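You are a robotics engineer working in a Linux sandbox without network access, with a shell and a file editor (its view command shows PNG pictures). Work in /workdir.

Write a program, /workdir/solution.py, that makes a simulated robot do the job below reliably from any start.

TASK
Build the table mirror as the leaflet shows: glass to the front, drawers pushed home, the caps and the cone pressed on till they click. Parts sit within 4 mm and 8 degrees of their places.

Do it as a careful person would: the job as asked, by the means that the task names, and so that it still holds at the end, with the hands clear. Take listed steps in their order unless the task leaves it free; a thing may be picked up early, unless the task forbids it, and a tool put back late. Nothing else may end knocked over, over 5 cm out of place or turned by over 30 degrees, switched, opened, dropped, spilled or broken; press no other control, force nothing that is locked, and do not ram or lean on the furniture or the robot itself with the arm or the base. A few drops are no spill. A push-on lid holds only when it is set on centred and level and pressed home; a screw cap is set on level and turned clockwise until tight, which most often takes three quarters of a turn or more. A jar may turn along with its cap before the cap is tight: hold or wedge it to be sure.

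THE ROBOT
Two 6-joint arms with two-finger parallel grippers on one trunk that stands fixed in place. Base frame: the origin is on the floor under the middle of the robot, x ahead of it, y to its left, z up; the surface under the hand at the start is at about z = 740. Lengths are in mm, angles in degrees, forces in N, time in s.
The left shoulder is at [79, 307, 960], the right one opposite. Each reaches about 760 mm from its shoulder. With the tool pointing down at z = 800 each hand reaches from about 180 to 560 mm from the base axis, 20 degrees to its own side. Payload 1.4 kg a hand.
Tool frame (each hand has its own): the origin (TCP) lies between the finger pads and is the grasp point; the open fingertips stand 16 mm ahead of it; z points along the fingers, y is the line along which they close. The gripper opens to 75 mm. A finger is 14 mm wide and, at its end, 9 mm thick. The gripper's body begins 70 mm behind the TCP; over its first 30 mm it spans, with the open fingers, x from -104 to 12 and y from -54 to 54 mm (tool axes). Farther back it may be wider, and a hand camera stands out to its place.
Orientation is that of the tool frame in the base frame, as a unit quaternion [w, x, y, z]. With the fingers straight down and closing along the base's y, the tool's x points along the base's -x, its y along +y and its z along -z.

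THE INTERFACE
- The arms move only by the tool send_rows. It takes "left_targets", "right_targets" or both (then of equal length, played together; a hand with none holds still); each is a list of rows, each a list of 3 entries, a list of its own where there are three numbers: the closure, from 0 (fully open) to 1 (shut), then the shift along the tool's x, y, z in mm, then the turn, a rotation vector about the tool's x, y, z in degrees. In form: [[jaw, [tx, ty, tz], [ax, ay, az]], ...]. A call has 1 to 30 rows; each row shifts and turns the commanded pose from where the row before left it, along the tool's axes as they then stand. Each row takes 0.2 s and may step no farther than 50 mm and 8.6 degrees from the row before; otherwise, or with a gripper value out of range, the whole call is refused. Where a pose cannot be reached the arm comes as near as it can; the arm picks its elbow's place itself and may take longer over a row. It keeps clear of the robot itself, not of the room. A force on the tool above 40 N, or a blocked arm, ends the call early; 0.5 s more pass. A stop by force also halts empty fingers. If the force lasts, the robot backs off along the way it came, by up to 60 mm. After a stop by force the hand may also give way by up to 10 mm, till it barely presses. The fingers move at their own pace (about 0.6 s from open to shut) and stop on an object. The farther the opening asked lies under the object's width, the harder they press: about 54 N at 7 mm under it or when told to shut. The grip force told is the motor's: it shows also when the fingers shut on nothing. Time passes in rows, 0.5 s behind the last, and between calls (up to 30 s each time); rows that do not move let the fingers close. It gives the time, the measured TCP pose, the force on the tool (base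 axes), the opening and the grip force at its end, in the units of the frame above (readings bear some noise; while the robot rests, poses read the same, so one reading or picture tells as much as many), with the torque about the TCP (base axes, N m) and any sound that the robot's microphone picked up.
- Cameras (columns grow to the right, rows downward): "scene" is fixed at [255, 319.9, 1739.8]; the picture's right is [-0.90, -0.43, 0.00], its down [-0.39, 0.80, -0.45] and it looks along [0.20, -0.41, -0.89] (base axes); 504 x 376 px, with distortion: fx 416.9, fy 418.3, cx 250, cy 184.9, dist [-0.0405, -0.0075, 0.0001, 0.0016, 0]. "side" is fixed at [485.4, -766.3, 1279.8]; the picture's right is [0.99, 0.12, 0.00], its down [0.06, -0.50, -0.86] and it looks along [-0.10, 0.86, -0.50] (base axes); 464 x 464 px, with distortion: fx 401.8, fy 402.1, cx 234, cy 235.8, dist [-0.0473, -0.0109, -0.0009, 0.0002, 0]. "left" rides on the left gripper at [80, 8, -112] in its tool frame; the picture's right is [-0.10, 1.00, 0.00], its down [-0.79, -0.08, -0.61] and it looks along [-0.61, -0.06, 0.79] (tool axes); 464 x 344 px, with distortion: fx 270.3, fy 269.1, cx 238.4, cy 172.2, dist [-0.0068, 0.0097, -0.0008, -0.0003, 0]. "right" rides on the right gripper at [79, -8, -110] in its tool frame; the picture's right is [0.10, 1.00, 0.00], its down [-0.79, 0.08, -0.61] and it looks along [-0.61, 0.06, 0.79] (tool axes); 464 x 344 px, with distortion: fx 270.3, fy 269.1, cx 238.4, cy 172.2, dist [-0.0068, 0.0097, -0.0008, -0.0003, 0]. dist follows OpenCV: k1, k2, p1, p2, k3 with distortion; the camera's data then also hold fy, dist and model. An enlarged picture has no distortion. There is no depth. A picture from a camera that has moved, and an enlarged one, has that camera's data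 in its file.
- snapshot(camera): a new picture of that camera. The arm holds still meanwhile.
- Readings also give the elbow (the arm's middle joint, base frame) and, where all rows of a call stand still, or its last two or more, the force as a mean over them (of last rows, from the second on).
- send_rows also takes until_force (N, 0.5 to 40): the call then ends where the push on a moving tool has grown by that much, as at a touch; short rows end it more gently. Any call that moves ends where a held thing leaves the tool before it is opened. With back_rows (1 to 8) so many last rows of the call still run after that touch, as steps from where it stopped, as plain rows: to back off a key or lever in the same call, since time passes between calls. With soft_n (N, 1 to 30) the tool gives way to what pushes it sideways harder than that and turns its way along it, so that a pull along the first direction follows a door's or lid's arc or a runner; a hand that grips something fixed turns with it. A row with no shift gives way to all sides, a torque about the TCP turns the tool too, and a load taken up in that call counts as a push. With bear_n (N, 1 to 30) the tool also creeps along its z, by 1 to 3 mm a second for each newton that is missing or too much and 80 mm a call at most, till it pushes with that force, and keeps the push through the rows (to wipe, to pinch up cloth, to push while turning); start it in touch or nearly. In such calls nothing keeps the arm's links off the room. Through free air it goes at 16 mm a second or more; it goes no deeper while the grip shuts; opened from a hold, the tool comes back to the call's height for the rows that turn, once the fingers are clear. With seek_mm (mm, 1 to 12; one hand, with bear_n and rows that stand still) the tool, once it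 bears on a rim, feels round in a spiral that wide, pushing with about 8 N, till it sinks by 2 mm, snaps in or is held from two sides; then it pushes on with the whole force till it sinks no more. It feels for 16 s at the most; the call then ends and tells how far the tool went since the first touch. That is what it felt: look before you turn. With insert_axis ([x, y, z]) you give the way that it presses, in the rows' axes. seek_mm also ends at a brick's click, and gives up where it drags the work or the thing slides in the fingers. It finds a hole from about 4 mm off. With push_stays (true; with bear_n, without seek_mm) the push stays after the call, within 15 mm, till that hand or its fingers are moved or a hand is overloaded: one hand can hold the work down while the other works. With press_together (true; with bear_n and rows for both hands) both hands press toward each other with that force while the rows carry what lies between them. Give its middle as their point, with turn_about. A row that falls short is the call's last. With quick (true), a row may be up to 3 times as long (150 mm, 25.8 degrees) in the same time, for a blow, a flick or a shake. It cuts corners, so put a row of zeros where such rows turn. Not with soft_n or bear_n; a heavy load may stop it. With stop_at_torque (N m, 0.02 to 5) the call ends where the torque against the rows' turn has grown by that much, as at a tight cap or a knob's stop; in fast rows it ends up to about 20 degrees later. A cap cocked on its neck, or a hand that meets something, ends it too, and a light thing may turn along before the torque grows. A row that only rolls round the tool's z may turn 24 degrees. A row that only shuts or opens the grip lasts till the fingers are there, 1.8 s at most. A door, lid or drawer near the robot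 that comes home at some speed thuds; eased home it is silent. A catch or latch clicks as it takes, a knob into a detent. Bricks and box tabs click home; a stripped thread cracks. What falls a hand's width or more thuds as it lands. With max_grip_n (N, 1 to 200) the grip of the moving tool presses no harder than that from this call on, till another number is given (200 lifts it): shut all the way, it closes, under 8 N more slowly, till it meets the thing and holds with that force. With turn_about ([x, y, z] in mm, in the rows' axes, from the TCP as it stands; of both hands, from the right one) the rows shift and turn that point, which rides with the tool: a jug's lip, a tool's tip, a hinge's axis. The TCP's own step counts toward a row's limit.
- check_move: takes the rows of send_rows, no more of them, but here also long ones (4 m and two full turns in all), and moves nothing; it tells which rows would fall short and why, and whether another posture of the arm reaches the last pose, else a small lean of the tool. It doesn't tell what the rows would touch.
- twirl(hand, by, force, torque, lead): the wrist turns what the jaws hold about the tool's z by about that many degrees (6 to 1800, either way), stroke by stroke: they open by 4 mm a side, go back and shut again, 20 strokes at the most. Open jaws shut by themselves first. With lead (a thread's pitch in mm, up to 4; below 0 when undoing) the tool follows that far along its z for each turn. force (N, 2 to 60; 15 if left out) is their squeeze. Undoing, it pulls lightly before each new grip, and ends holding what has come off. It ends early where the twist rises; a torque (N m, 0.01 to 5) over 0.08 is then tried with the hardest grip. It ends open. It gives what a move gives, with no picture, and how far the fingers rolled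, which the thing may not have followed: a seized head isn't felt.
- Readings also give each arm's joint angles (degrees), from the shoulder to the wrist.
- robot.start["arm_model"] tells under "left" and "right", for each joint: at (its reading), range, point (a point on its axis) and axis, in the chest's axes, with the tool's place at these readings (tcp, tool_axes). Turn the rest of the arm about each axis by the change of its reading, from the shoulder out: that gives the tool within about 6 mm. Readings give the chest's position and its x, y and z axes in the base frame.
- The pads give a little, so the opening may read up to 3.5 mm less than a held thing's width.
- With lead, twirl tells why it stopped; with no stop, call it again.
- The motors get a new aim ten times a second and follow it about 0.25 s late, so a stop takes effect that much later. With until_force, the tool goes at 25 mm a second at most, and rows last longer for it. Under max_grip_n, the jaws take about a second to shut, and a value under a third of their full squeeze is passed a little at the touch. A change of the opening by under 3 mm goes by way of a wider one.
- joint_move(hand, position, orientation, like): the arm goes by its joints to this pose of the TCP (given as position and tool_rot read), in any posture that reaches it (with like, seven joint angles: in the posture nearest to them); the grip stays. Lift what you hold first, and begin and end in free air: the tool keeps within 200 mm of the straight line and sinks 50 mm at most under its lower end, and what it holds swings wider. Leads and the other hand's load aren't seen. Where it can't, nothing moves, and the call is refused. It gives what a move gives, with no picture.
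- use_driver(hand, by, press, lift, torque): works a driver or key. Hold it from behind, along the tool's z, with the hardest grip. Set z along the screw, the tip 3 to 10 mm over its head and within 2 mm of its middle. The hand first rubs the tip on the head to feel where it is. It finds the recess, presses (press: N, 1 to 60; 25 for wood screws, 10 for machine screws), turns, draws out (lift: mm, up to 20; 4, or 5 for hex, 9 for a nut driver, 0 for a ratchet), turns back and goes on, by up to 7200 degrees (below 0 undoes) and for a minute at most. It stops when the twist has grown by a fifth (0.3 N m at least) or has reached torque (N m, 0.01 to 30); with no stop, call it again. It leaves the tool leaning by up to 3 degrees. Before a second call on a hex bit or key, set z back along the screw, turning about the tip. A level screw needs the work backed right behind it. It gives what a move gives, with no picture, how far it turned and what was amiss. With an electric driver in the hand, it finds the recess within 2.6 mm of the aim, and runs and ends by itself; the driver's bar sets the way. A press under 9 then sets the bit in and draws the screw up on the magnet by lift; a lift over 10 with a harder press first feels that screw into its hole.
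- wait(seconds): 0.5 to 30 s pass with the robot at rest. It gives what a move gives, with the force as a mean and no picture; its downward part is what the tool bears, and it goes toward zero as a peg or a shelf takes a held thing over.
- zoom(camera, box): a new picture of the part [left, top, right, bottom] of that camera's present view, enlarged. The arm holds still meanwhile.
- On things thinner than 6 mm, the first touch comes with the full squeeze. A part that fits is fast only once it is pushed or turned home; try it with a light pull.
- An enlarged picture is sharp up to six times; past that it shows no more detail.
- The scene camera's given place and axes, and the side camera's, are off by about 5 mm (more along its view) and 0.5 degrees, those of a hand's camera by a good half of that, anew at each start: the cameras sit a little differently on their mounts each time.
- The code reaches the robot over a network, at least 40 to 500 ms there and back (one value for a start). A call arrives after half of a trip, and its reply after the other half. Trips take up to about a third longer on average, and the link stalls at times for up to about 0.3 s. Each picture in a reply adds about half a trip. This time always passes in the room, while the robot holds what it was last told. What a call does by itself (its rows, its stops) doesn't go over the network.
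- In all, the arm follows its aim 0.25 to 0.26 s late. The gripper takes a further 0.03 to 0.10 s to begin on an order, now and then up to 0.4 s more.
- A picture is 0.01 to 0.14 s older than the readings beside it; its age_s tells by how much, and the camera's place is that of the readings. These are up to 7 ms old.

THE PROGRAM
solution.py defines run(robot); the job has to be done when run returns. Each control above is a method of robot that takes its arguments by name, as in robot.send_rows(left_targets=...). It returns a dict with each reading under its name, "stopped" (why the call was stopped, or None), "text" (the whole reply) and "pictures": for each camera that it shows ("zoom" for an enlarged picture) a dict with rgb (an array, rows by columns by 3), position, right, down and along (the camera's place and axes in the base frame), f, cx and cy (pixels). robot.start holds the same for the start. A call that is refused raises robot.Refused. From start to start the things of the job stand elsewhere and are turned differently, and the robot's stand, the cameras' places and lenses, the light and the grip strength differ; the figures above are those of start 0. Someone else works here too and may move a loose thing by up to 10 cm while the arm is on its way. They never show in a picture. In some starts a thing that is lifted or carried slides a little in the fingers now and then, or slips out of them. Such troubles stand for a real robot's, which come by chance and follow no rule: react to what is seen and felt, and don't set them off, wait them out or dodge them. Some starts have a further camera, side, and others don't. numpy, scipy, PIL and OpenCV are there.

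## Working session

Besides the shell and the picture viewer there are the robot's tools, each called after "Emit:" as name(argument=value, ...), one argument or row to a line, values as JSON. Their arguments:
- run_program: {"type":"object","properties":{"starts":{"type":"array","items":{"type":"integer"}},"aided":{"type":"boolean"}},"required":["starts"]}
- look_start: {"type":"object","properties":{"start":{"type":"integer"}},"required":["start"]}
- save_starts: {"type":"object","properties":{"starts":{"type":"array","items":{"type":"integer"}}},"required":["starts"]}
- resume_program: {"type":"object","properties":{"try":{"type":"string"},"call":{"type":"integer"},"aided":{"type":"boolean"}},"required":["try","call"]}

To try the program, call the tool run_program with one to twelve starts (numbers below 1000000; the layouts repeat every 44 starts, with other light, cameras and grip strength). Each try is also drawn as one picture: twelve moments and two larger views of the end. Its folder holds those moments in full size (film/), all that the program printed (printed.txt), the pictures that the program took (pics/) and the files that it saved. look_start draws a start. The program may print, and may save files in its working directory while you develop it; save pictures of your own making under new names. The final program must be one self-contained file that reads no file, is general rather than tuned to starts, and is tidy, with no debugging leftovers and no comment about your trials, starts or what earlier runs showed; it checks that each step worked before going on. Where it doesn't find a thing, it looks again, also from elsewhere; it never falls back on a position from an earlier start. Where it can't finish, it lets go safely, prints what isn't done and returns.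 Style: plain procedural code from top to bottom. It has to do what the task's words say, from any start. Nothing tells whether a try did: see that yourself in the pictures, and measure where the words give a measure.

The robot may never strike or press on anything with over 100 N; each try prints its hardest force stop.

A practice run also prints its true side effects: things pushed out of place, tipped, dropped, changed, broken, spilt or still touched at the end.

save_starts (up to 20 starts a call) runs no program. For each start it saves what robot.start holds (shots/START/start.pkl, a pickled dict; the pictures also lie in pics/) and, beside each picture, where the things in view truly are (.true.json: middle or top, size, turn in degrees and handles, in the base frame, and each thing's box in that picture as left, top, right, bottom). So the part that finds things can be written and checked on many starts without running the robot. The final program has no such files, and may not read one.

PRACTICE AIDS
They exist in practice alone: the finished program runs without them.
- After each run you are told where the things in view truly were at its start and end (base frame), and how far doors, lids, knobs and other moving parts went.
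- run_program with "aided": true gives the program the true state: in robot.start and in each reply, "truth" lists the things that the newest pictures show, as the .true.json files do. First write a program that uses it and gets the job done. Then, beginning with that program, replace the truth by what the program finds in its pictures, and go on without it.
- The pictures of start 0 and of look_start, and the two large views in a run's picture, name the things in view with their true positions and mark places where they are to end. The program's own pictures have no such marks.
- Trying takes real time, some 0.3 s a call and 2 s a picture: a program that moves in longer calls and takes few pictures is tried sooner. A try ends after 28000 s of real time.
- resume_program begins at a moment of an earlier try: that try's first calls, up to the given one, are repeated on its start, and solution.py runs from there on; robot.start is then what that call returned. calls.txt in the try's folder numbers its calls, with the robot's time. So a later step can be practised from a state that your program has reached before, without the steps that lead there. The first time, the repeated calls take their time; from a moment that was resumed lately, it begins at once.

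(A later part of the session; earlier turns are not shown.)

```bash
cd /workdir && cat src/see.py src/find.py
```

```text
from shape import *
from scipy.linalg import block_diag


# ---------------------------------------------------------------- pictures and outline matching

def make_view(pic):
    """A picture without distortion, as a view."""
    rgb = np.ascontiguousarray(pic['rgb'])
    K = np.array([[pic['f'], 0, pic['cx']], [0, pic.get('fy', pic['f']), pic['cy']], [0, 0, 1.0]])
    if pic.get('dist') is not None:
        maps = cv2.initUndistortRectifyMap(K, np.array(pic['dist'], float), None, K, rgb.shape[1::-1], cv2.CV_32F)
        rgb = cv2.remap(rgb, *maps, cv2.INTER_LINEAR, borderMode=cv2.BORDER_REPLICATE)
    u, _, vt = np.linalg.svd(np.c_[pic['right'], pic['down'], pic['along']])
    told = shifted(np.eye(4), pic['position'])
    told[:3, :3] = u @ vt
    return view_of(rgb, K, told)


def view_of(rgb, K, told):
    """A picture with its camera and its gradients."""
    tone = cv2.GaussianBlur(np.log(rgb.astype(np.float32) + 25), (0, 0), 0.8)
    tone = 2.0 * tone - tone.mean(axis=2, keepdims=True)
    gx, gy = (cv2.Sobel(tone, cv2.CV_32F, *d, scale=1 / 8) for d in ((1, 0), (0, 1)))
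    floor = max(0.006, 2.5 * float(np.median(np.sqrt((gx * gx + gy * gy).mean(axis=2)))))
    return {'rgb': rgb, 'K': K, 'told': told, 'cam': told, 'gx': gx, 'gy': gy, 'floor': floor, 'cast': (0, 0),
            'size': np.array(rgb.shape[1::-1])}


def project(view, pts):
    c = apply(inv(view['cam']), pts)
    depth = np.maximum(c[..., 2], 1.0)
    return c[..., :2] / depth[..., None] * np.diag(view['K'])[:2] + view['K'][:2, 2], depth


def at_height(view, uv, z):
    """Where the rays through the pixels meet a level plane."""
    rays = np.c_[(uv - view['K'][:2, 2]) / np.diag(view['K'])[:2], np.ones(len(uv))] @ view['cam'][:3, :3].T
    eye = view['cam'][:3, 3]
    return eye + rays * ((z - eye[2]) / np.minimum(rays[:, 2], -0.05))[:, None]


def in_picture(view, uv, border=3):
    return ((uv >= border) & (uv <= view['size'] - 1 - border)).all(axis=-1)


def unhidden(view, pts, own, others):
    eye = view['cam'][:3, 3]
    keep = np.arange(len(pts))
    for (shape, T), grow in [(o, -0.25) for o in own] + [(o[:2], o[2]) for o in others]:
        keep = keep[~hidden_by(shape, T, eye, pts[keep], grow)]
    return keep


def outline(view, things, others=(), spacing=4.0, border=3):
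    """Points on the edges of (shape, pose) things that the view shows: place, direction, weight, thing."""
    parts = []
    for k, (shape, T) in enumerate(things):
        sight = unit(apply(inv(T), view['cam'][:3, 3]) - shape['edge'])
        a, b = np.sum(sight * shape['n1'], axis=1), np.sum(sight * shape['n2'], axis=1)
        rim = a * b < 0
        i = np.flatnonzero(rim | (shape['sharp'] & (np.minimum(a, b) > 0.1)))
        pts, way = apply(T, shape['edge'][i]), shape['way'][i] @ T[:3, :3].T
        uv, depth = project(view, pts)
        span = np.linalg.norm(project(view, pts + way)[0] - uv, axis=1) * shape['length'][i]
        span[~in_picture(view, uv, border) | (depth < 20)] = 0
        chosen = np.diff(np.cumsum(np.minimum(span / spacing, 1)) // 1, prepend=0) > 0
        weight = np.where(rim[i], 1.0, 0.5) * np.clip(span / spacing, 1, 3)
        parts.append(np.c_[pts, way, weight, np.full(len(i), k)][chosen])
    rows = np.vstack(parts)
    rows = rows[unhidden(view, rows[:, :3], things, others)]
    return rows[:, :3], rows[:, 3:6], rows[:, 6], rows[:, 7].astype(int)


def edge_normals(view, pts, way):
    uv = project(view, pts)[0]
    t = unit(project(view, pts + 0.1 * way)[0] - uv)
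    return uv, np.c_[-t[:, 1], t[:, 0]]


def edge_strength(view, gx, gy, nx, ny):
    """How clearly there is an edge across the normal, and the raw gradient."""
    across = np.sqrt(np.mean((gx * nx + gy * ny) ** 2, axis=-1))
    along = np.sqrt(np.mean((gy * nx - gx * ny) ** 2, axis=-1))
    g = np.maximum(across - 1.5 * along, 0)
    return g / (g + 2 * view['floor']), across


def edges_near(view, uv, normal, reach):
    """Offsets (px) and strengths of the edges met along each normal."""
    steps = np.arange(-reach - 1, reach + 2, dtype=np.float32)
    side = np.c_[normal[:, 1], -normal[:, 0]]
    gx = gy = 0
    for s in (-1.5, 0, 1.5):
        at = ((uv + s * side)[:, None] + steps[None, :, None] * normal[:, None]).astype(np.float32)
        gx = gx + cv2.remap(view['gx'], at, None, cv2.INTER_LINEAR) / 3
        gy = gy + cv2.remap(view['gy'], at, None, cv2.INTER_LINEAR) / 3
    strength, g = edge_strength(view, gx, gy, normal[:, 0, None, None], normal[:, 1, None, None])
    a, b, c = g[:, :-2], g[:, 1:-1], g[:, 2:]
    peak = (b > a) & (b >= c) & (strength[:, 1:-1] > 0.2)
    offset = steps[1:-1] + np.where(peak, 0.5 * (a - c) / np.minimum(a - 2 * b + c, -1e-9), 0)
    return offset, np.where(peak, strength[:, 1:-1], 0)


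def best_edges(offset, strength, expected, sigma):
    like = strength ** 2 * np.exp(-0.5 * ((offset - expected[:, None]) / sigma[:, None]) ** 2)
    i, j = np.arange(len(like)), like.argmax(axis=1)
    return offset[i, j], strength[i, j], like[i, j]


def pixel_slopes(view, pts, normal, pivot):
    """Pixels along the normals for each mm of shift and each degree of turn about the pivot."""
    R = view['cam'][:3, :3]
    c = (pts - view['cam'][:3, 3]) @ R
    n = normal * np.diag(view['K'])[:2]
    d = (np.c_[n, -np.sum(n * c[:, :2], axis=1) / c[:, 2]] / c[:, 2:]) @ R.T
    return np.c_[d, np.radians(np.cross(pts - pivot, d))]


def motion(x, pivot):
    return pose(pivot + x[:3], x[3:]) @ pose(-pivot)


def as_vector(M, pivot):
    return np.r_[apply(M, pivot) - pivot, rotvec(M)]


def adjust(views, bodies, slacks, others, pivot, cov, start=None, blur=(3, 2, 1.4, 1.1)):
    """Lay the edges of bodies, each a list of (shape, pose) things, on those in the views of one camera.

    The bodies share one motion about the pivot (covariance cov: the camera's error), and each has one of
    its own about its middle (covariances slacks); start holds first guesses of these motions.
    Gives the motions and their covariances, and each thing's amount of edges in view and matched share.
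    """
    prior = block_diag(*[np.linalg.inv(c) for c in [cov] + list(slacks)])
    pivots = np.array([pivot] + [middle_of(*body[0]) for body in bodies])
    body_of = np.repeat(np.arange(len(bodies)), [len(body) for body in bodies]) + 1
    moves = list(start or [np.eye(4)] * len(pivots))
    info, share, amount = prior, np.zeros(len(body_of)), np.zeros(len(body_of))
    for sigma in blur:
        now = [thing for body, M in zip(bodies, moves[1:]) for thing in moved(moves[0] @ M, body)]
        centres = np.array([apply(M, p) for M, p in zip(moves, pivots)])
        rows = []
        for view in views:
            pts, way, weight, owner = outline(view, now, others)
            if len(pts):
                uv, normal = edge_normals(view, pts, way)
                J = np.zeros((len(pts), len(pivots), 6))
                J[:, 0] = pixel_slopes(view, pts, normal, centres[0])
                J[np.arange(len(pts)), body_of[owner]] = pixel_slopes(
                    view, pts, normal, apply(moves[0], centres[body_of[owner]]))
                noise = np.hypot(0.9, 0.25 * view['K'][0, 0] / project(view, pts)[1])
                rows.append((J.reshape(len(pts), -1), weight, owner, noise)
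                            + edges_near(view, uv, normal, int(3 * sigma * noise.max()) + 3))
        if not rows:
            break
        widest = max(row[4].shape[1] for row in rows)
        rows = [row[:4] + tuple(np.pad(a, ((0, 0), (0, widest - a.shape[1]))) for a in row[4:]) for row in rows]
        J, weight, owner, noise, offset, strength = (np.concatenate(x) for x in zip(*rows))
        x0 = np.concatenate([as_vector(M, p) for M, p in zip(moves, pivots)])
        x = np.zeros(len(x0))
        for _ in range(4):
            found, clear, like = best_edges(offset, strength, J @ x, sigma * noise)
            w = 0.25 * weight * like / noise ** 2
            info = prior + J.T @ (w[:, None] * J)
            x = np.linalg.solve(info, J.T @ (w * found) - prior @ x0)
        moves = [motion(d, p) @ M for d, p, M in zip(x.reshape(-1, 6), centres, moves)]
        fits = np.minimum(clear / 0.5, 1) * np.exp(-0.5 * ((found - J @ x) / (1.3 * noise)) ** 2)
        amount = np.bincount(owner, weight, len(body_of))
        share = np.bincount(owner, weight * fits, len(body_of)) / np.maximum(amount, 1e-6)
    full = np.linalg.inv(info)
    return {'moves': moves, 'covs': [full[i:i + 6, i:i + 6] for i in range(0, len(full), 6)],
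            'share': share, 'amount': amount}


def spread(*sigmas):
    return np.diag(np.square(np.array(sigmas, float)))


def cov_about(cov, T, point):
    """A covariance of motions in the frame T, as one in base axes about the point."""
    J = block_diag(T[:3, :3], T[:3, :3])
    J[:3, 3:] = np.radians(np.cross(T[:3, :3].T, point - T[:3, 3])).T
    return J @ cov @ J.T


EXACT = spread(*[0.001] * 6)


# ---------------------------------------------------------------- coarse search by edges and colours

# log(red / green), log(blue / green) and their spreads
COLOURS = {'white': (0.03, -0.05, 0.05, 0.06), 'felt': (-0.11, -0.16, 0.06, 0.07), 'gold': (0.21, -0.52, 0.12, 0.2),
           'yellow': (0.16, -0.72, 0.11, 0.2), 'blue': (-0.52, 0.28, 0.22, 0.14), 'green': (-0.5, -0.18, 0.16, 0.11),
           'pink': (0.52, 0.14, 0.2, 0.13), 'purple': (0.19, 0.46, 0.12, 0.22), 'rose': (0.3, 0.05, 0.12, 0.08),
           'wood': (0.18, -0.28, 0.08, 0.1), 'black': (0.0, 0.0, 0.12, 0.16)}
DIRECTIONS = 8
LAYER = {name: DIRECTIONS + i for i, name in enumerate(COLOURS)}


def chroma(rgb):
    """log(red / green), log(blue / green) and the light; in the dark the cameras overstate the first two."""
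    tone = np.log(cv2.GaussianBlur(rgb.astype(np.float32), (0, 0), 0.7) + 4)
    light = tone.max(axis=2)
    boost = 1 + 0.45 * np.clip(4.3 - light, 0, 1.3)
    return (tone[..., 0] - tone[..., 1]) / boost, (tone[..., 2] - tone[..., 1]) / boost, light


def colour_map(view, name):
    if 'chroma' not in view:
        view['chroma'] = chroma(view['rgb'])
    a, b, light = view['chroma']
    a0, b0, sa, sb = COLOURS[name]

    def likeness(strength):
        da, db = (a - view['cast'][0]) / strength - a0, (b - view['cast'][1]) / strength - b0
        return np.exp(-((da / sa) ** 2 + (db / sb) ** 2) ** 2 / 6)

    like = likeness(1)
    if name == 'blue':     # it pales where it shines
        like = np.maximum(like, likeness(0.32) * (light > 4.6))
    if name == 'black':
        return np.maximum(like * np.clip((4.6 - light) / 0.4, 0, 1), light < 3.3).astype(np.float32)
    dark = (4.1 if name == 'white' else 3.5) - 0.6 * view.get('shaded', False)
    glare = 0.0 if name == 'felt' else 0.5 * (view['rgb'].min(axis=2) > 232)
    return np.maximum(like * np.clip((light - dark) / 0.4, 0, 1), glare).astype(np.float32)


def score_layers(view, soft, masked):
    """Edge strength by direction and likeness to each colour, softened; a rim and the mask say nothing."""
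    if 'layers' not in view:
        xx, xy, yy = ((a * b).mean(axis=2) for a, b in ((view['gx'],) * 2, (view['gx'], view['gy']), (view['gy'],) * 2))
        edges = []
        for a in np.arange(DIRECTIONS) * np.pi / DIRECTIONS:
            c, s = float(np.cos(a)), float(np.sin(a))
            across = np.maximum(xx * c * c + 2 * xy * c * s + yy * s * s, 0)
            g = np.maximum(np.sqrt(across) - 1.5 * np.sqrt(np.maximum(xx + yy - across, 0)), 0)
            edges.append(g * g / (g * g + 4 * view['floor'] ** 2))
        view['layers'] = {0: edges + [colour_map(view, name) for name in COLOURS]}
    if (soft, masked) not in view['layers']:
        disc = cv2.getStructuringElement(cv2.MORPH_ELLIPSE, (2 * int(soft * 0.7) + 1,) * 2)
        layers = [cv2.GaussianBlur(cv2.dilate(m, disc) if i < DIRECTIONS else m, (0, 0), 0.6 * soft)
                  for i, m in enumerate(view['layers'][0])]
        layers = np.pad(np.array(layers, np.float32), ((0, 0), (1, 1), (1, 1)), constant_values=0.3)
        if masked and 'mask' in view:
            layers[:, 1:-1, 1:-1][:, view['mask']] = 0.3
        view['layers'][soft, masked] = layers
    return view['layers'][soft, masked]


def skin_points(view, things, others, count, border=2):
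    """Up to count points on each thing's visible skin, with their colours' layers and their things."""
    rows = []
    for k, (shape, T) in enumerate(things):
        sight = unit(apply(inv(T), view['cam'][:3, 3]) - shape['skin'])
        pts = apply(T, shape['skin'])
        uv, depth = project(view, pts)
        facing = np.sum(sight * shape['skin_normal'], axis=1) > 0.2
        i = np.flatnonzero(facing & in_picture(view, uv, border) & (depth > 20))
        i = i[np.isin(shape['skin_colour'][i], list(LAYER))]
        for colour in np.unique(shape['skin_colour'][i]):
            j = i[shape['skin_colour'][i] == colour]
            j = j[::int(np.sqrt(len(i) * len(j)) / count) + 1]
            rows.append(np.c_[pts[j], np.full(len(j), LAYER[colour]), np.full(len(j), k)])
    rows = np.vstack(rows + [np.zeros((0, 5))])
    rows = rows[unhidden(view, rows[:, :3], things, others)]
    return rows[:, :3], rows[:, 3].astype(int), rows[:, 4].astype(int)


def search(view, things, others, pivot, cov, tries=3000, masked=True, keep=3):
    """The best few (score, motion) for the things, drawn at random with covariance cov.

    They are then improved step by step; with keep 0 the best draw is given as it is.
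    """
    rng = np.random.default_rng(1)
    root = np.linalg.cholesky(cov)
    pts, way, weight, _ = outline(view, things, others, 6.0, -30)
    skin, colour, _ = skin_points(view, things, others, 60, -30)
    if len(pts) < 6:
        return []
    thin, lean = slice(None, None, len(pts) // 260 + 1), slice(None, None, len(skin) // 140 + 1)
    pts, way, weight, skin, colour = pts[thin], way[thin], weight[thin], skin[lean], colour[lean]
    normal = edge_normals(view, pts, way)[1]
    layer = np.r_[np.round(np.arctan2(normal[:, 1], normal[:, 0]) / np.pi * DIRECTIONS).astype(int) % DIRECTIONS, colour]
    slopes = pixel_slopes(view, pts, normal, pivot) @ root
    sight = slopes.T @ slopes / len(pts)
    weight = np.r_[0.6 * weight / weight.sum(), np.full(len(skin), 0.4 / max(len(skin), 1))].astype(np.float32)
    pts = (np.vstack([pts, skin]) - pivot).astype(np.float32)
    back, (width, height), K = inv(view['cam']), view['size'], view['K'].astype(np.float32)

    def scores(z, soft):
        layers = score_layers(view, soft, masked)
        x = z @ root.T
        R = (back[:3, :3] @ Rotation.from_rotvec(np.radians(x[:, 3:])).as_matrix()).astype(np.float32)
        c = R @ pts.T + apply(back, pivot + x[:, :3]).astype(np.float32)[:, :, None]
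        depth = np.maximum(c[:, 2], 1)
        u = np.clip(c[:, 0] / depth * K[0, 0] + K[0, 2] + 1.5, 0, width + 1).astype(np.int32)
        v = np.clip(c[:, 1] / depth * K[1, 1] + K[1, 2] + 1.5, 0, height + 1).astype(np.int32)
        return layers[layer, v, u] @ weight - 0.003 * np.sum(z * z, axis=1)

    scatter = np.sqrt(np.trace(sight))
    soft = 6.0 if scatter > 16 else 3.0 if scatter > 5 else 1.5
    z = np.vstack([np.zeros((1, 6)), 1.2 * rng.standard_normal((tries, 6))])
    first = scores(z, soft)
    if not keep:
        return [(first.max(), motion(root @ z[first.argmax()], pivot))]
    z = z[np.argsort(-first)[:max(3, tries // 150)]]
    while soft >= 1.5:
        step = np.linalg.cholesky(np.linalg.inv(4 * np.eye(6) + sight / (0.6 * soft) ** 2))
        for shrink in (1.0, 1.0, 0.6, 0.35):
            trial = z[:, None] + shrink * rng.standard_normal((len(z), 30, 6)) @ step.T
            trial[:, 0] = z
            s = scores(trial.reshape(-1, 6), soft).reshape(len(z), -1)
            z, best = trial[np.arange(len(z)), s.argmax(axis=1)], s.max(axis=1)
        order = np.argsort(-best)[:max(3, len(z) * 2 // 3)]
        z, best, soft = z[order], best[order], soft / 2
    chosen = []
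    for i in range(len(z)):
        if all((z[i] - z[j]) @ sight @ (z[i] - z[j]) > 4 for j in chosen):
            chosen.append(i)
    return [(best[i], motion(root @ z[i], pivot)) for i in chosen[:keep]]


def colour_share(view, things, others):
    """How much of the things' visible skin has the colours that it should have."""
    pts, layer, _ = skin_points(view, things, others, 150)
    if len(pts) < 5:
        return 0.0
    u, v = np.round(project(view, pts)[0]).astype(int).T
    like = score_layers(view, 1.5, False)[layer, v + 1, u + 1]
    return float(np.average(like, weights=np.bincount(layer)[layer] ** -0.7))


def locate(views, body, others, cov, tries=1500, masked=True):
    """Search for a body round its supposed pose, first in the last view: its motion and how well it fits."""
    pivot = middle_of(*body[0])
    best = {'move': np.eye(4), 'cov': cov, 'share': 0.0, 'amount': 0.0, 'colour': 0.0, 'score': 0.0}
    for _, M in search(views[-1], body, others, pivot, cov, tries, masked):
        fit = adjust(views, [body], [cov], others, pivot, EXACT, [np.eye(4), M], (2, 1.4, 1.1))
        colour = colour_share(views[-1], moved(fit['moves'][1], body), others)
        share = fit['share'] @ fit['amount'] / max(fit['amount'].sum(), 1)
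        score = share * (0.3 + 0.7 * colour)
        if score > best['score']:
            best = {'move': fit['moves'][1], 'cov': fit['covs'][1], 'share': share, 'amount': fit['amount'].sum(),
                    'colour': colour, 'score': score}
    return best
from see import *
from parts import *


# ---------------------------------------------------------------- finding the parts in a view

PLACE, DOUBT = {}, {}      # pose and covariance of each thing that is found
SEATED = {}                # the parts that are on the chest, with their poses in its frame
UNSURE = set()             # the parts that were lost and have only been seen from afar since
PHANTOMS = []              # where a part seemed to be and was not
PARTS = ['chest', 'mirror', 'post 1', 'post 2', *DRAWERS, 'dish', 'cone', 'cap 1', 'cap 2']
FOUND = 0.33               # least score of a fit that counts
TRUNK = (SHAPES['trunk'], np.eye(4))


def thing(name):
    return shape_of(name), PLACE[name]


def riders_of(name):
    """What moves along with a thing, as (shape, pose in its frame)."""
    return [(shape_of(n), T) for n, T in SEATED.items() if name == 'chest']


def screens(but=(), grow=1.5):
    """What may hide a thing, as (shape, pose, margin)."""
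    return [thing(name) + (grow,) for name in PLACE if name != 'board' and name not in but]


def lies_flat(name):
    return name in PLACE and tilt_of(PLACE[name]) > 45


def body_of(name):
    """The names that move as one with a thing."""
    return [name, *SEATED] if name == 'chest' else [name]


def unsteady():
    """The parts on the chest whose places there are not sure."""
    return [name for name in SEATED if name not in DONE or name == 'mirror']


def firm_body(name):
    return [thing(other) for other in body_of(name) if other not in unsteady()]


def leeway(name, across, turn):
    """A covariance for a thing that may have been pushed about on what it stands on."""
    upright = kind_of(name) in ROUND and PLACE[name][2, 2] > 0.9
    tilt = turn * (0.04 if name == 'chest' else 0.15)
    return spread(across, across, 0.15 * across, tilt, tilt, 0.01 if upright else turn)


def settle_on(name, T, cov):
    PLACE[name] = T
    DOUBT[name] = cov + leeway(name, 0.6, 0.4)
    if name == 'chest':
        level, doubt = support(shape_of(name), pose(T[:3, 3], (0, 0, yaw_of(T))))
        PLACE[name] = level if doubt[0] < 1 else T
        PLACE.update({rider: PLACE[name] @ seat for rider, seat in SEATED.items()})


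def set_on_chest(name, seat):
    SEATED[name], PLACE[name] = seat, PLACE['chest'] @ seat


def unseat(name):
    """Count a part that was on the chest as loose again."""
    DONE.discard(name)
    if SEATED.pop(name, None) is not None:
        DOUBT[name] = leeway(name, 2, 2) + spread(0, 0, 1.5, 2, 2, 0)


def forget(name):
    for lost in body_of(name):
        PLACE.pop(lost, None)


def covered(view, things, grow, but=None):
    """Mask of the pixels on the things' solids, but for those of one colour."""
    mask = np.zeros(view['rgb'].shape[:2], np.uint8)
    for shape, T in things:
        for solid, colour in zip(shape['solids'], shape['colours']):
            uv, depth = project(view, apply(T, solid))
            if depth.min() > 10 and colour != but:
                cv2.fillConvexPoly(mask, cv2.convexHull(uv.round().astype(np.int32)), 1)
    return cv2.dilate(mask, np.ones((2 * grow + 1,) * 2, np.uint8)) > 0


def set_cast(view, pts):
    """Take the camera's colour cast from the felt that is seen at these points."""
    uv = project(view, pts)[0]
    u, v = uv[in_picture(view, uv)].round().astype(int).T
    a, b, light = (channel[v, u] for channel in chroma(view['rgb']))
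    offs = np.c_[a, b][(light > 3.7) & (light < 5.2)] - COLOURS['felt'][:2]
    for gate in (0.13, 0.09, 0.09):
        felt = offs[(np.abs(offs - view['cast']) < gate).all(axis=1)]
        if len(felt) > 30:
            view['cast'] = np.median(felt, axis=0).tolist()


def felt_points():
    return apply(PLACE['board'], box(np.linspace(-280, 280, 40), np.linspace(-130, 130, 20), (0,)))


def find_board(view):
    """The pose of the rectangle that best matches the felt in the view, or None, and the colour cast under which it does."""
    cell, n, best = 5.0, 301, (0.2, None, (0, 0))
    grid = box((np.arange(n) - n // 2) * cell, (np.arange(n) - n // 2) * cell, (0,))
    frames = [pose((450, 0, FELT_Z), (0, 0, yaw)) for yaw in range(-135, -44, 3)]
    maps = [project(view, apply(T, grid))[0].reshape(n, n, 2).astype(np.float32) for T in frames]
    for cast in ((0, 0), (0.08, -0.08), (-0.08, 0.08), (-0.07, -0.07)):
        tinted = dict(view, cast=cast)
        felt = colour_map(tinted, 'felt')
        fills = [cv2.blur(cv2.remap(felt, at, None, cv2.INTER_LINEAR), (int(300 / cell), int(600 / cell))) for at in maps]
        frame, spot = divmod(np.argmax(fills), n * n)
        T = frames[frame] @ pose(grid[spot])
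        fit = locate([tinted], [(SHAPES['board'], T)], [], spread(12, 12, 2, 0.3, 0.3, 2.5), 3000)
        best = max(best, (fit['score'], fit['move'] @ T, cast), key=lambda option: option[0])
    return best[1:]


def lies_over(name, point):
    return name in PLACE and (np.abs(apply(inv(PLACE[name]), point)[:2]) < shape_of(name)['half'][:2]).all()


def support(shape, T):
    """The pose let down on what is under it, and its doubt in height and tilt."""
    corners = apply(T, shape['corners'])
    over = (np.abs(apply(inv(PLACE['board']), corners)[:, :2]) - (300, 150)).max(axis=1)
    down = shifted(T, (0, 0, -corners[:, 2].min() + shape['feet'] * max(T[2, 2], 0)))
    for name, height in TOPS.items():
        if shape is not shape_of(name) and lies_over(name, middle_of(shape, T)):
            return shifted(down, (0, 0, FELT_Z + height)), (2.0, 4.0, 4.0)
    if over.max() < 8 or over.min() > 0:
        return shifted(down, (0, 0, FELT_Z if over.min() < 0 else TABLE_Z)), (0.3, 0.4, 0.4)
    tilt = 0.6 * np.degrees(np.arctan(8 / np.ptp(shape['corners'][:, :2], axis=0).min() * 2))
    return shifted(down, (0, 0, FELT_Z - 2)), (2.0, tilt, tilt)


def blobs(view, name, count):
    """Where the most of a thing's colour lies that no known thing accounts for, near the board."""
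    colour, size, height = PATCHES[kind_of(name)]
    white = colour == 'white'
    like = colour_map(view, colour or name.split()[0]) * ~covered(view, [s[:2] for s in screens()], 1, None if white else 'white')
    if 'mask' in view:
        like *= ~view['mask']
    rows, cols = like.shape
    pixels = box(np.arange(cols), np.arange(rows), (0,))[:, :2]
    where = at_height(view, pixels, FELT_Z + height)
    near = (np.abs(apply(inv(PLACE['board']), where)[:, :2]) < ((330, 215) if white else (420, 330))).all(axis=1)
    scale = view['K'][0, 0] / np.median(project(view, where[near])[1]) if near.any() else 1.0
    fine, coarse = (cv2.GaussianBlur(like, (0, 0), s * size * scale) for s in (0.3, 0.8))
    like = (fine - 0.8 * coarse) * near.reshape(cols, rows).T
    peaks = (like == cv2.dilate(like, np.ones((int(0.8 * size * scale) | 1,) * 2, np.uint8))) & (like > 0.02)
    peaks = np.flatnonzero(peaks.T)
    peaks = peaks[np.argsort(-like.T.ravel()[peaks])[:count]]
    higher = at_height(view, pixels[peaks], FELT_Z + CHEST_TOP + height)
    return [high if lies_over('chest', high) else low for low, high in zip(where[peaks], higher)]


def guesses(name, spots, fallen):
    """Poses, with covariances, in which a thing may stand in the stand or at the spots, or lie there after a fall."""
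    shape, kind = shape_of(name), kind_of(name)
    out = [(PLACE['stand'] @ seat, spread(1.5, 1.5, 0.5, 2, 2, 2)) for seat in STAND_SEATS.get(kind, []) if 'stand' in PLACE]
    across = 0.15 * PATCHES[kind][1] + 2
    for turn in [(0, 0, 0)] * (fallen or kind not in STAND_SEATS) + FALLEN.get(kind, []) * fallen:
        step = 360 if kind in ROUND and turn[0] % 180 == 0 else 30 if kind in ROUND else 15
        for spot in spots:
            for yaw in range(0, 360, step):
                T = pose(turn=(0, 0, yaw)) @ pose(turn=turn)
                T, doubt = support(shape, shifted(T, spot - apply(T, shape['middle'])))
                doubt = np.maximum(doubt, np.array([3, 5, 5]) * any(turn))
                out.append((T, spread(across, across, *doubt, 0.4 * step if step < 360 else 0.01)))
    return out


def seek(views, name, spots, fallen):
    """Search the views for a thing, and settle on the pose that the most of its edges speak for."""
    forget(name)
    shape, others = shape_of(name), screens()
    body = [(shape, np.eye(4))] + riders_of(name)
    taken = [middle_of(*thing(other)) for other in PLACE if other not in ('board', 'stand')] + PHANTOMS
    ranked, tried, best = [], [], 0
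    for T, cov in guesses(name, spots, fallen):
        if all(np.linalg.norm(middle_of(shape, T) - p) > 12 for p in taken):
            for score, M in search(views[-1], moved(T, body), others, middle_of(shape, T), cov, 300, keep=0):
                ranked.append((score + 0.03 * T[2, 2], M @ T, cov))
    for _, T, cov in sorted(ranked, key=lambda r: -r[0]):
        if len(tried) < (14 if fallen else 5) and not any(np.less(gap_between(T, other), (8, 25)).all() for other in tried):
            tried.append(T)
            fit = locate(views, moved(T, body), others, cov, 600)
            whole = sum(outline(view, moved(T, body), border=-500)[2].sum() for view in views)
            merit = fit['amount'] * (fit['score'] * (1 + 0.05 * T[2, 2]) - 0.3)
            if fit['score'] * min(1, 1.4 * fit['amount'] / whole) > FOUND and merit > best:
                best = merit
                settle_on(name, fit['move'] @ T, fit['cov'])


def joined(tiles, pts, mm_per_px):
    """One view of the space round the points, upright to the board, from pictures of one fixed camera."""
    eye, middle = tiles[0]['cam'][:3, 3], (pts.min(axis=0) + pts.max(axis=0)) / 2
    along = unit(middle - eye)
    down = unit(np.cross(along, PLACE['board'][:3, 0]))
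    cam = shifted(np.eye(4), eye)
    cam[:3, :3] = np.c_[np.cross(down, along), down, along]
    f = np.linalg.norm(middle - eye) / mm_per_px
    c = apply(inv(cam), pts)
    uv = f * c[:, :2] / c[:, 2:]
    K = np.array([[f, 0, -uv[:, 0].min()], [0, f, -uv[:, 1].min()], [0, 0, 1]])
    size = tuple(int(n) for n in np.ptp(uv, axis=0))
    total = weight = 0
    for tile in tiles:
        H = K @ cam[:3, :3].T @ tile['cam'][:3, :3] @ np.linalg.inv(tile['K'])
        inset = [np.minimum(np.arange(n), np.arange(n)[::-1]) for n in tile['size'][::-1]]
        w = (np.minimum.outer(*inset).clip(0, 25) * (tile['K'][0, 0] / f) ** 6).astype(np.float32)
        w = cv2.warpPerspective(w, H, size)[..., None] + 1e-12
        total = total + w * cv2.warpPerspective(tile['rgb'], H, size, flags=cv2.INTER_CUBIC, borderMode=cv2.BORDER_REPLICATE)
        weight = weight + w
    return view_of((total / weight).astype(np.uint8), K, cam)
```

```bash
cd /workdir && cat src/cell.py
```

```text
from find import *
from kin import *


# ---------------------------------------------------------------- the robot, and where its hands truly are

JOB = {}       # the robot, its last readings, its cameras
ARM = {}       # for each hand: its calibration, its camera's mount, the opening asked
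HELD = {}      # the part in a hand: hand, name, pose in the tool's frame, way of holding it
DONE = set()   # the parts that are known to sit as they should
ROOM_MIDDLE = pose((400, 0, FELT_Z))
DRIFT = 0.2    # degrees by which a joint's error wanders with the posture


class Trouble(Exception):
    """A step did not go as planned."""


def command(control, **arguments):
    try:
        reply = getattr(JOB['robot'], control)(**arguments)
    except JOB['robot'].Refused as refusal:
        raise Trouble(f'the robot refused: {refusal}')
    if 'left_position' in reply:
        JOB['now'] = reply
    JOB['heard'] += ' ' + str(reply.get('heard', ''))
    return reply


def read_pose(hand):
    w, x, y, z = JOB['now'][hand + '_tool_rot']
    T = shifted(np.eye(4), JOB['now'][hand + '_position'])
    T[:3, :3] = Rotation.from_quat([x, y, z, w]).as_matrix()
    return T


def read_joints(hand):
    return inverse(hand, read_pose(hand))


def read_gap(hand):
    return JOB['now'][hand + '_finger_gap']


def errors_of(x):
    """Joint, tool and base errors in a calibration vector."""
    return x[:6] + x[6:12], pose(x[12:15], x[15:18]), ROOM_MIDDLE @ pose(x[18:21], x[21:]) @ inv(ROOM_MIDDLE)


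def pose_at(hand, q, x=None):
    """The tool's true pose at these joint readings."""
    joints, tool, base = errors_of(ARM[hand]['x'] if x is None else x)
    return base @ forward(hand, q + joints) @ tool


def joints_for(hand, T):
    """The joint readings that truly give this tool pose, or these."""
    joints, tool, base = errors_of(ARM[hand]['x'])
    return inverse(hand, inv(base) @ T @ inv(tool)) - joints


def tool_pose(hand):
    return pose_at(hand, read_joints(hand))


def begin(robot):
    for store in (JOB, ARM, HELD, SEATED, DONE, PLACE, DOUBT, UNSURE, PHANTOMS):
        store.clear()
    JOB.update(robot=robot, now=robot.start, lens={}, fix={}, heard='', troubles=0)
    command('wait', seconds=0.5)
    for hand in SIDE:
        view = take_view(hand)
        ARM[hand] = {'x': np.zeros(24), 'q': read_joints(hand), 'gap': 75.0,
                     'mount': inv(read_pose(hand)) @ view['told'], 'lens': {'K': view['K'], 'size': view['size']},
                     'P': spread(*[2.5] * 6, *[DRIFT] * 6, 2, 2, 3, 0.4, 0.4, 0.4, 9, 9, 5, 0.4, 0.4, 0.6)}


def hand_doubt(hand, pivot):
    """How the tool moves, about the pivot, with each number of the calibration; this ages with the posture."""
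    arm, q = ARM[hand], read_joints(hand)
    fade = np.ones(24)
    fade[6:12] = np.exp(-0.02 - np.abs(q - arm['q']).max() / 25)
    arm['x'], arm['q'] = arm['x'] * fade, q
    arm['P'] = arm['P'] * np.outer(fade, fade) + np.diag(DRIFT ** 2 * (1 - fade ** 2))
    back = inv(pose_at(hand, q))
    return np.array([as_vector(pose_at(hand, q, arm['x'] + 0.1 * d) @ back, pivot) / 0.1 for d in np.eye(24)]).T


def learn(hand, H, error, cov):
    """Take in a measured error of the tool's pose, with the covariance that is left of it."""
    arm = ARM[hand]
    before = H @ arm['P'] @ H.T
    gain = arm['P'] @ H.T @ np.linalg.inv(before)
    arm['x'] = arm['x'] + gain @ error
    arm['P'] = arm['P'] - gain @ (before - cov) @ gain.T


# ---------------------------------------------------------------- looking

def camera_pose(camera, told):
    return tool_pose(camera) @ ARM[camera]['mount'] if camera in ARM else JOB['fix'].get(camera, np.eye(4)) @ told


def take_view(camera, box=None):
    if box is None:
        view = make_view(command('snapshot', camera=camera)['pictures'][camera])
    else:
        view = make_view(command('zoom', camera=camera, box=[int(round(b)) for b in box])['pictures']['zoom'])
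    view['cam'] = camera_pose(camera, view['told'])
    view.update(cast=JOB['lens'].get(camera, (0, 0)), shaded=camera in ARM)
    return view


def sight_of(hand, T):
    """The view, without a picture, that the hand's camera has with the tool at T."""
    return dict(ARM[hand]['lens'], cam=T @ ARM[hand]['mount'])


def zoom_on(hand, pts):
    """An enlarged view that holds the points."""
    wide = sight_of(hand, tool_pose(hand))
    uv = np.clip(project(wide, pts)[0], 0, wide['size'])
    size = wide['size'] * np.clip((np.ptp(uv, axis=0) / wide['size']).max() * 1.2, 1 / 3.5, 1)
    corner = np.clip((uv.min(axis=0) + uv.max(axis=0) - size) / 2, 0, wide['size'] - size)
    return take_view(hand, np.r_[corner, corner + size])


def load_of(hand, T):
    """What the hand at pose T carries, as a list of (shape, pose)."""
    if HELD.get('hand') != hand:
        return []
    return moved(T @ HELD['T'], [(shape_of(HELD['name']), np.eye(4))] + riders_of(HELD['name']))


def held_pose():
    return tool_pose(HELD['hand']) @ HELD['T']


def hands_in_view():
    """The grippers, their load and the trunk, as (shape, pose, margin)."""
    parts = [part for hand in SIDE for part in gripper_at(tool_pose(hand), read_gap(hand)) + load_of(hand, tool_pose(hand))]
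    return [part + (1.2,) for part in parts + [TRUNK]]


def match_room(views, name, slack, others, pivot, cov, start, move=np.eye(4)):
    """Lay all known things on the views, from first guesses of their shared motion and of the named one's own."""
    names = [other for other in PLACE if other != name and other not in SEATED]
    riders = [rider for rider in unsteady() if rider in PLACE]
    groups = [firm_body(other) for other in [name] + names] + [[thing(rider)] for rider in riders]
    slacks = [slack] + [DOUBT[other] for other in names] + [spread(3, 3, 1.5, 1.5, 1.5, 1.5)] * len(riders)
    moves = [start, move] + [np.eye(4)] * len(names) + [move if name == 'chest' else np.eye(4)] * len(riders)
    fit = adjust(views, groups, slacks, others, pivot, cov, moves)
    return dict(fit, matched=fit['share'] @ fit['amount'])


def check_glass(view, others):
    """Turn the mirror's pose about if the view shows its painted back where the glass should be."""
    T = PLACE['mirror']
    pts = apply(T, along_y(np.vstack([circle(r, -5) for r in (20, 40)])))
    pts = pts[in_picture(view, project(view, pts)[0])]
    u, v = project(view, pts[unhidden(view, pts, [], others + screens(['mirror']))])[0].round().astype(int).T
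    if len(u) > 20 and unit((T - view['cam'])[:3, 3]) @ T[:3, 1] > 0.4 and colour_map(view, 'rose')[v, u].mean() > 0.75:
        PLACE['mirror'] = T @ ABOUT
        unseat('mirror')
        raise Trouble('the mirror faces the other way')


def check_knob(view, name, others):
    """Turn a drawer's pose about if the view shows its knob at the other end."""
    poses = [PLACE[name], PLACE[name] @ pose((0, DRAWER_LENGTH, 0)) @ ABOUT]
    fits = [locate([view], [(shape_of(name), T)], others + screens([name]), leeway(name, 2, 1.5), 600) for T in poses]
    own, about = (fit['amount'] * (fit['score'] - 0.3) for fit in fits)
    if about > 1.2 * own + 5:
        PLACE[name] = fits[1]['move'] @ poses[1]
        raise Trouble(f'the {name} faces the other way')


def look(hand, name='board', near=(), anew=False):
    """Find the hand's camera among the known things, the named one from it, and what the hand holds.

    near gives points worth an enlarged view; anew says that the thing may have been pushed about.
    Tells whether the thing is 'found', 'hidden' or 'gone', or whether the view is 'unclear'.
    """
    pivot = apply(tool_pose(hand), (-20, 0, -100))
    H = hand_doubt(hand, pivot)
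    cov, slack = H @ ARM[hand]['P'] @ H.T, DOUBT[name] + anew * leeway(name, 1.5, 1)
    T, views, others = tool_pose(hand), [take_view(hand)], hands_in_view()
    views[0]['mask'] = covered(views[0], [other[:2] for other in others[:-1]], 3)
    starts = search(views[0], [thing(n) for n in PLACE], others, pivot, 1.5 * cov, 4000, keep=2)
    fit = max((match_room(views, name, slack, others, pivot, cov, M) for _, M in starts), key=lambda f: f['matched'], default=None)
    verdict = 'found' if fit and fit['matched'] > max(40, 0.35 * fit['amount'].sum()) else 'unclear'
    shared, move = fit['moves'][:2] if verdict == 'found' else (np.eye(4), np.eye(4))
    if verdict == 'found':
        set_cast(views[0], apply(shared, felt_points()))
        JOB['lens'][hand] = views[0]['cast']
    if verdict == 'found' and anew:
        body = moved(shared, [thing(n) for n in body_of(name)])
        around = others + [(shape, shared @ at, grow) for shape, at, grow in screens(body_of(name))]
        seen = locate(views, body, around, slack + leeway(name, 5, 3.5))
        if seen['score'] > FOUND and seen['amount'] > 8:
            move = inv(shared) @ seen['move'] @ shared
            step = as_vector(move, middle_of(*thing(name)))
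            slack = slack + np.outer(step, step)
        else:
            verdict = 'hidden' if outline(views[0], body, around)[2].sum() < 1.2 * shape_of(name)['radius'] / 4 else 'gone'
    if len(near) and verdict in ('found', 'hidden'):
        views.append(zoom_on(hand, apply(shared, near)))
    if verdict != 'unclear':
        fit = match_room(views, name, slack, others, pivot, cov, shared, move)
        shared = fit['moves'][0]
        learn(hand, H, as_vector(inv(shared), pivot), fit['covs'][0])
    if verdict == 'found' and name != 'board':
        settle_on(name, fit['moves'][1] @ PLACE[name], fit['covs'][1])
    JOB['views'] = [dict(view, cam=inv(shared) @ view['cam']) for view in views]
    if verdict == 'found' and 'mirror' in PLACE:
        check_glass(JOB['views'][0], others)
    if verdict == 'found' and anew and name in DRAWERS and not lies_flat(name):
        check_knob(JOB['views'][0], name, others)
    if HELD.get('hand') == hand:
        find_held(inv(shared) @ T)
    return verdict


def measure(name, seat, play):
    """Find a part round a seat on the chest in the last look's views, given its play there.

    Gives its pose in the chest's frame, its score, and whether enough of it is in view to tell.
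    """
    part = (shape_of(name), PLACE['chest'] @ seat)
    others = hands_in_view() + screens([name], -0.3)
    cov = cov_about(play, PLACE['chest'] @ pose(middle_of(part[0], seat)), middle_of(*part))
    views = sorted(JOB['views'], key=lambda view: outline(view, [part], others)[2].sum())
    fit = locate(views, [part], others, cov, 1000, False)
    plain = outline(views[-1], [part], others)[2].sum() > 12
    return inv(PLACE['chest']) @ fit['move'] @ part[1], fit['score'], plain


def shift_held(T, fit):
    """Take in a fit of the held part; the mirror lies flat between the pads, which is surer than a view of its edge."""
    if fit['score'] > FOUND:
        at = inv(T) @ fit['move'] @ T @ HELD['T']
        if HELD['name'] == 'mirror':
            at = pose(turn=np.degrees(np.cross(at[:3, 1], (0, np.sign(at[1, 1]), 0)))) @ at
            at[1, 3] = 0
        HELD.update(T=at, way=dict(HELD['way'], G=inv(at)))


def find_held(T):
    """Measure in the last look's views how the held part lies in the fingers of the tool at T; it may have slid there."""
    part = load_of(HELD['hand'], T)
    others = [finger + (1.0,) for finger in gripper_at(T, read_gap(HELD['hand']))] + screens()
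    middle = middle_of(*part[0])
    usual, slid = (cov_about(c, T, middle) for c in (spread(1, 0.7, 1, 0.6, 1.5, 0.6), spread(5, 0.7, 5, 0.6, 9, 0.6)))
    fit, wider = (locate(JOB['views'], part, others, cov, tries, False) for cov, tries in ((usual, 600), (slid, 3000)))
    shift_held(T, wider if wider['share'] > fit['share'] + 0.08 and wider['score'] > fit['score'] else fit)


def look_across(hand, near):
    """The holding hand's camera cannot tell well how far off things are: measure its load from this other hand."""
    view, T = zoom_on(hand, near), tool_pose(HELD['hand'])
    load = load_of(HELD['hand'], T)
    others = hands_in_view() + screens([name for name in body_of('chest') if name not in unsteady()])
    chest = locate([view], firm_body('chest'), others, spread(2.5, 2.5, 1.5, 0.3, 0.3, 0.8), 1500, False)
    if chest['score'] > FOUND:
        view['cam'] = inv(chest['move']) @ view['cam']
        ray = np.r_[3 * unit(near.mean(axis=0) - apply(T, ARM[HELD['hand']]['mount'][:3, 3])), 0, 0, 0]
        others = [finger + (2.0,) for finger in gripper_at(T, read_gap(HELD['hand']))] + screens()
        shift_held(T, locate([view], load, others, spread(0.8, 0.8, 0.8, 1, 1, 1) + np.outer(ray, ray), 1000, False))


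def tune_mount(hand, cov):
    """Correct the camera's mount by where it sees the fingers; gives the covariance that is left."""
    wide, T = take_view(hand), tool_pose(hand)
    parts = gripper_at(T, read_gap(hand))
    tips = apply(T, box((-20, 8), (-read_gap(hand) / 2 - 8, read_gap(hand) / 2 + 8), (-25, 15)))
    if cov is None:
        cov = cov_about(spread(3.5, 3.5, 3.5, 0.25, 0.25, 0.25), wide['cam'], middle_of(*parts[0]))
    fit = locate([zoom_on(hand, tips), wide], parts[:2], [parts[2] + (2.0,)], cov, 2500, False)
    if fit['share'] < 0.6:
        return cov
    ARM[hand]['mount'] = inv(T) @ inv(fit['move']) @ wide['cam']
    return 2 * fit['cov']


def overview(camera):
    """A fixed camera's sharp view of the board and the table round it."""
    wide = take_view(camera)
    if 'board' not in PLACE:
        PLACE['board'], wide['cast'] = find_board(wide)
        if PLACE['board'] is None:
            del PLACE['board']
            return None
    ground = apply(PLACE['board'], box(np.linspace(-370, 370, 20), np.linspace(-200, 280, 13), (0,)))
    above = apply(PLACE['board'], box((-300, 300), (-150, 150), (130,)))
    uv = project(wide, ground)[0]
    uv = uv[in_picture(wide, uv)]
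    size = wide['size'] * min(1, 1.15 * wide['K'][0, 0] / project(wide, PLACE['board'][:3, 3])[1])
    counts = np.ceil((np.ptp(uv, axis=0) - 4) / (size - 4)).astype(int)
    tiles = [wide]
    for x, y, _ in box(*(np.linspace(a, b, n) for a, b, n in zip(uv.min(axis=0), uv.max(axis=0) - size, counts)), (0,)):
        corner = np.clip((x, y), 0, wide['size'] - size)
        if ((uv > corner + 6) & (uv < corner + size - 6)).all(axis=1).any():
            tiles.append(take_view(camera, np.r_[corner, corner + size]))
    view = dict(joined(tiles, np.vstack([ground, above]), 1.2), cast=wide['cast'])
    set_cast(view, felt_points())
    JOB['lens'][camera] = view['cast']
    if camera not in JOB['fix']:
        DOUBT.setdefault('board', spread(10, 10, 0.05, 0.02, 0.02, 2))
        eye, cov = view['cam'][:3, 3], spread(6, 6, 9, 0.5, 0.5, 0.5)
        starts = search(view, [thing(name) for name in PLACE], [], eye, cov, keep=1)
        fit = match_room([view], 'board', DOUBT['board'], [], eye, cov, starts[0][1])
        JOB['fix'][camera] = inv(fit['moves'][0])
        view['cam'] = JOB['fix'][camera] @ view['cam']
        PLACE['board'], DOUBT['board'] = fit['moves'][1] @ PLACE['board'], spread(0.7, 0.7, 0.1, 0.03, 0.03, 0.1)
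    return view


def take_stock(view, names):
    """See that the named things are where they were, and search the view for the others, which may have fallen."""
    for name in [name for name in names if name in PLACE]:
        group = body_of(name)
        fit = locate([view], [thing(n) for n in group], screens(group), DOUBT[name] + leeway(name, 3, 2))
        if fit['score'] > FOUND:
            settle_on(name, fit['move'] @ PLACE[name], fit['cov'])
        elif name != 'stand':
            forget(name)
    for name in [name for name in names if name not in PLACE]:
        fallen = kind_of(name) in FALLEN and (name in DOUBT or JOB['troubles'] > 0)
        seek([view], name, blobs(view, name, 8 if kind_of(name) in ROUND else 3), fallen)
        if name not in PLACE and kind_of(name) == 'cap' and fallen:
            tops = [apply(PLACE[top], box(range(-75, 76, 15), range(-45, 46, 15), (0,))) for top in TOPS if top in PLACE]
            seek([view], name, [spot for top in tops for spot in top], False)
        if fallen:
            UNSURE.add(name)
```

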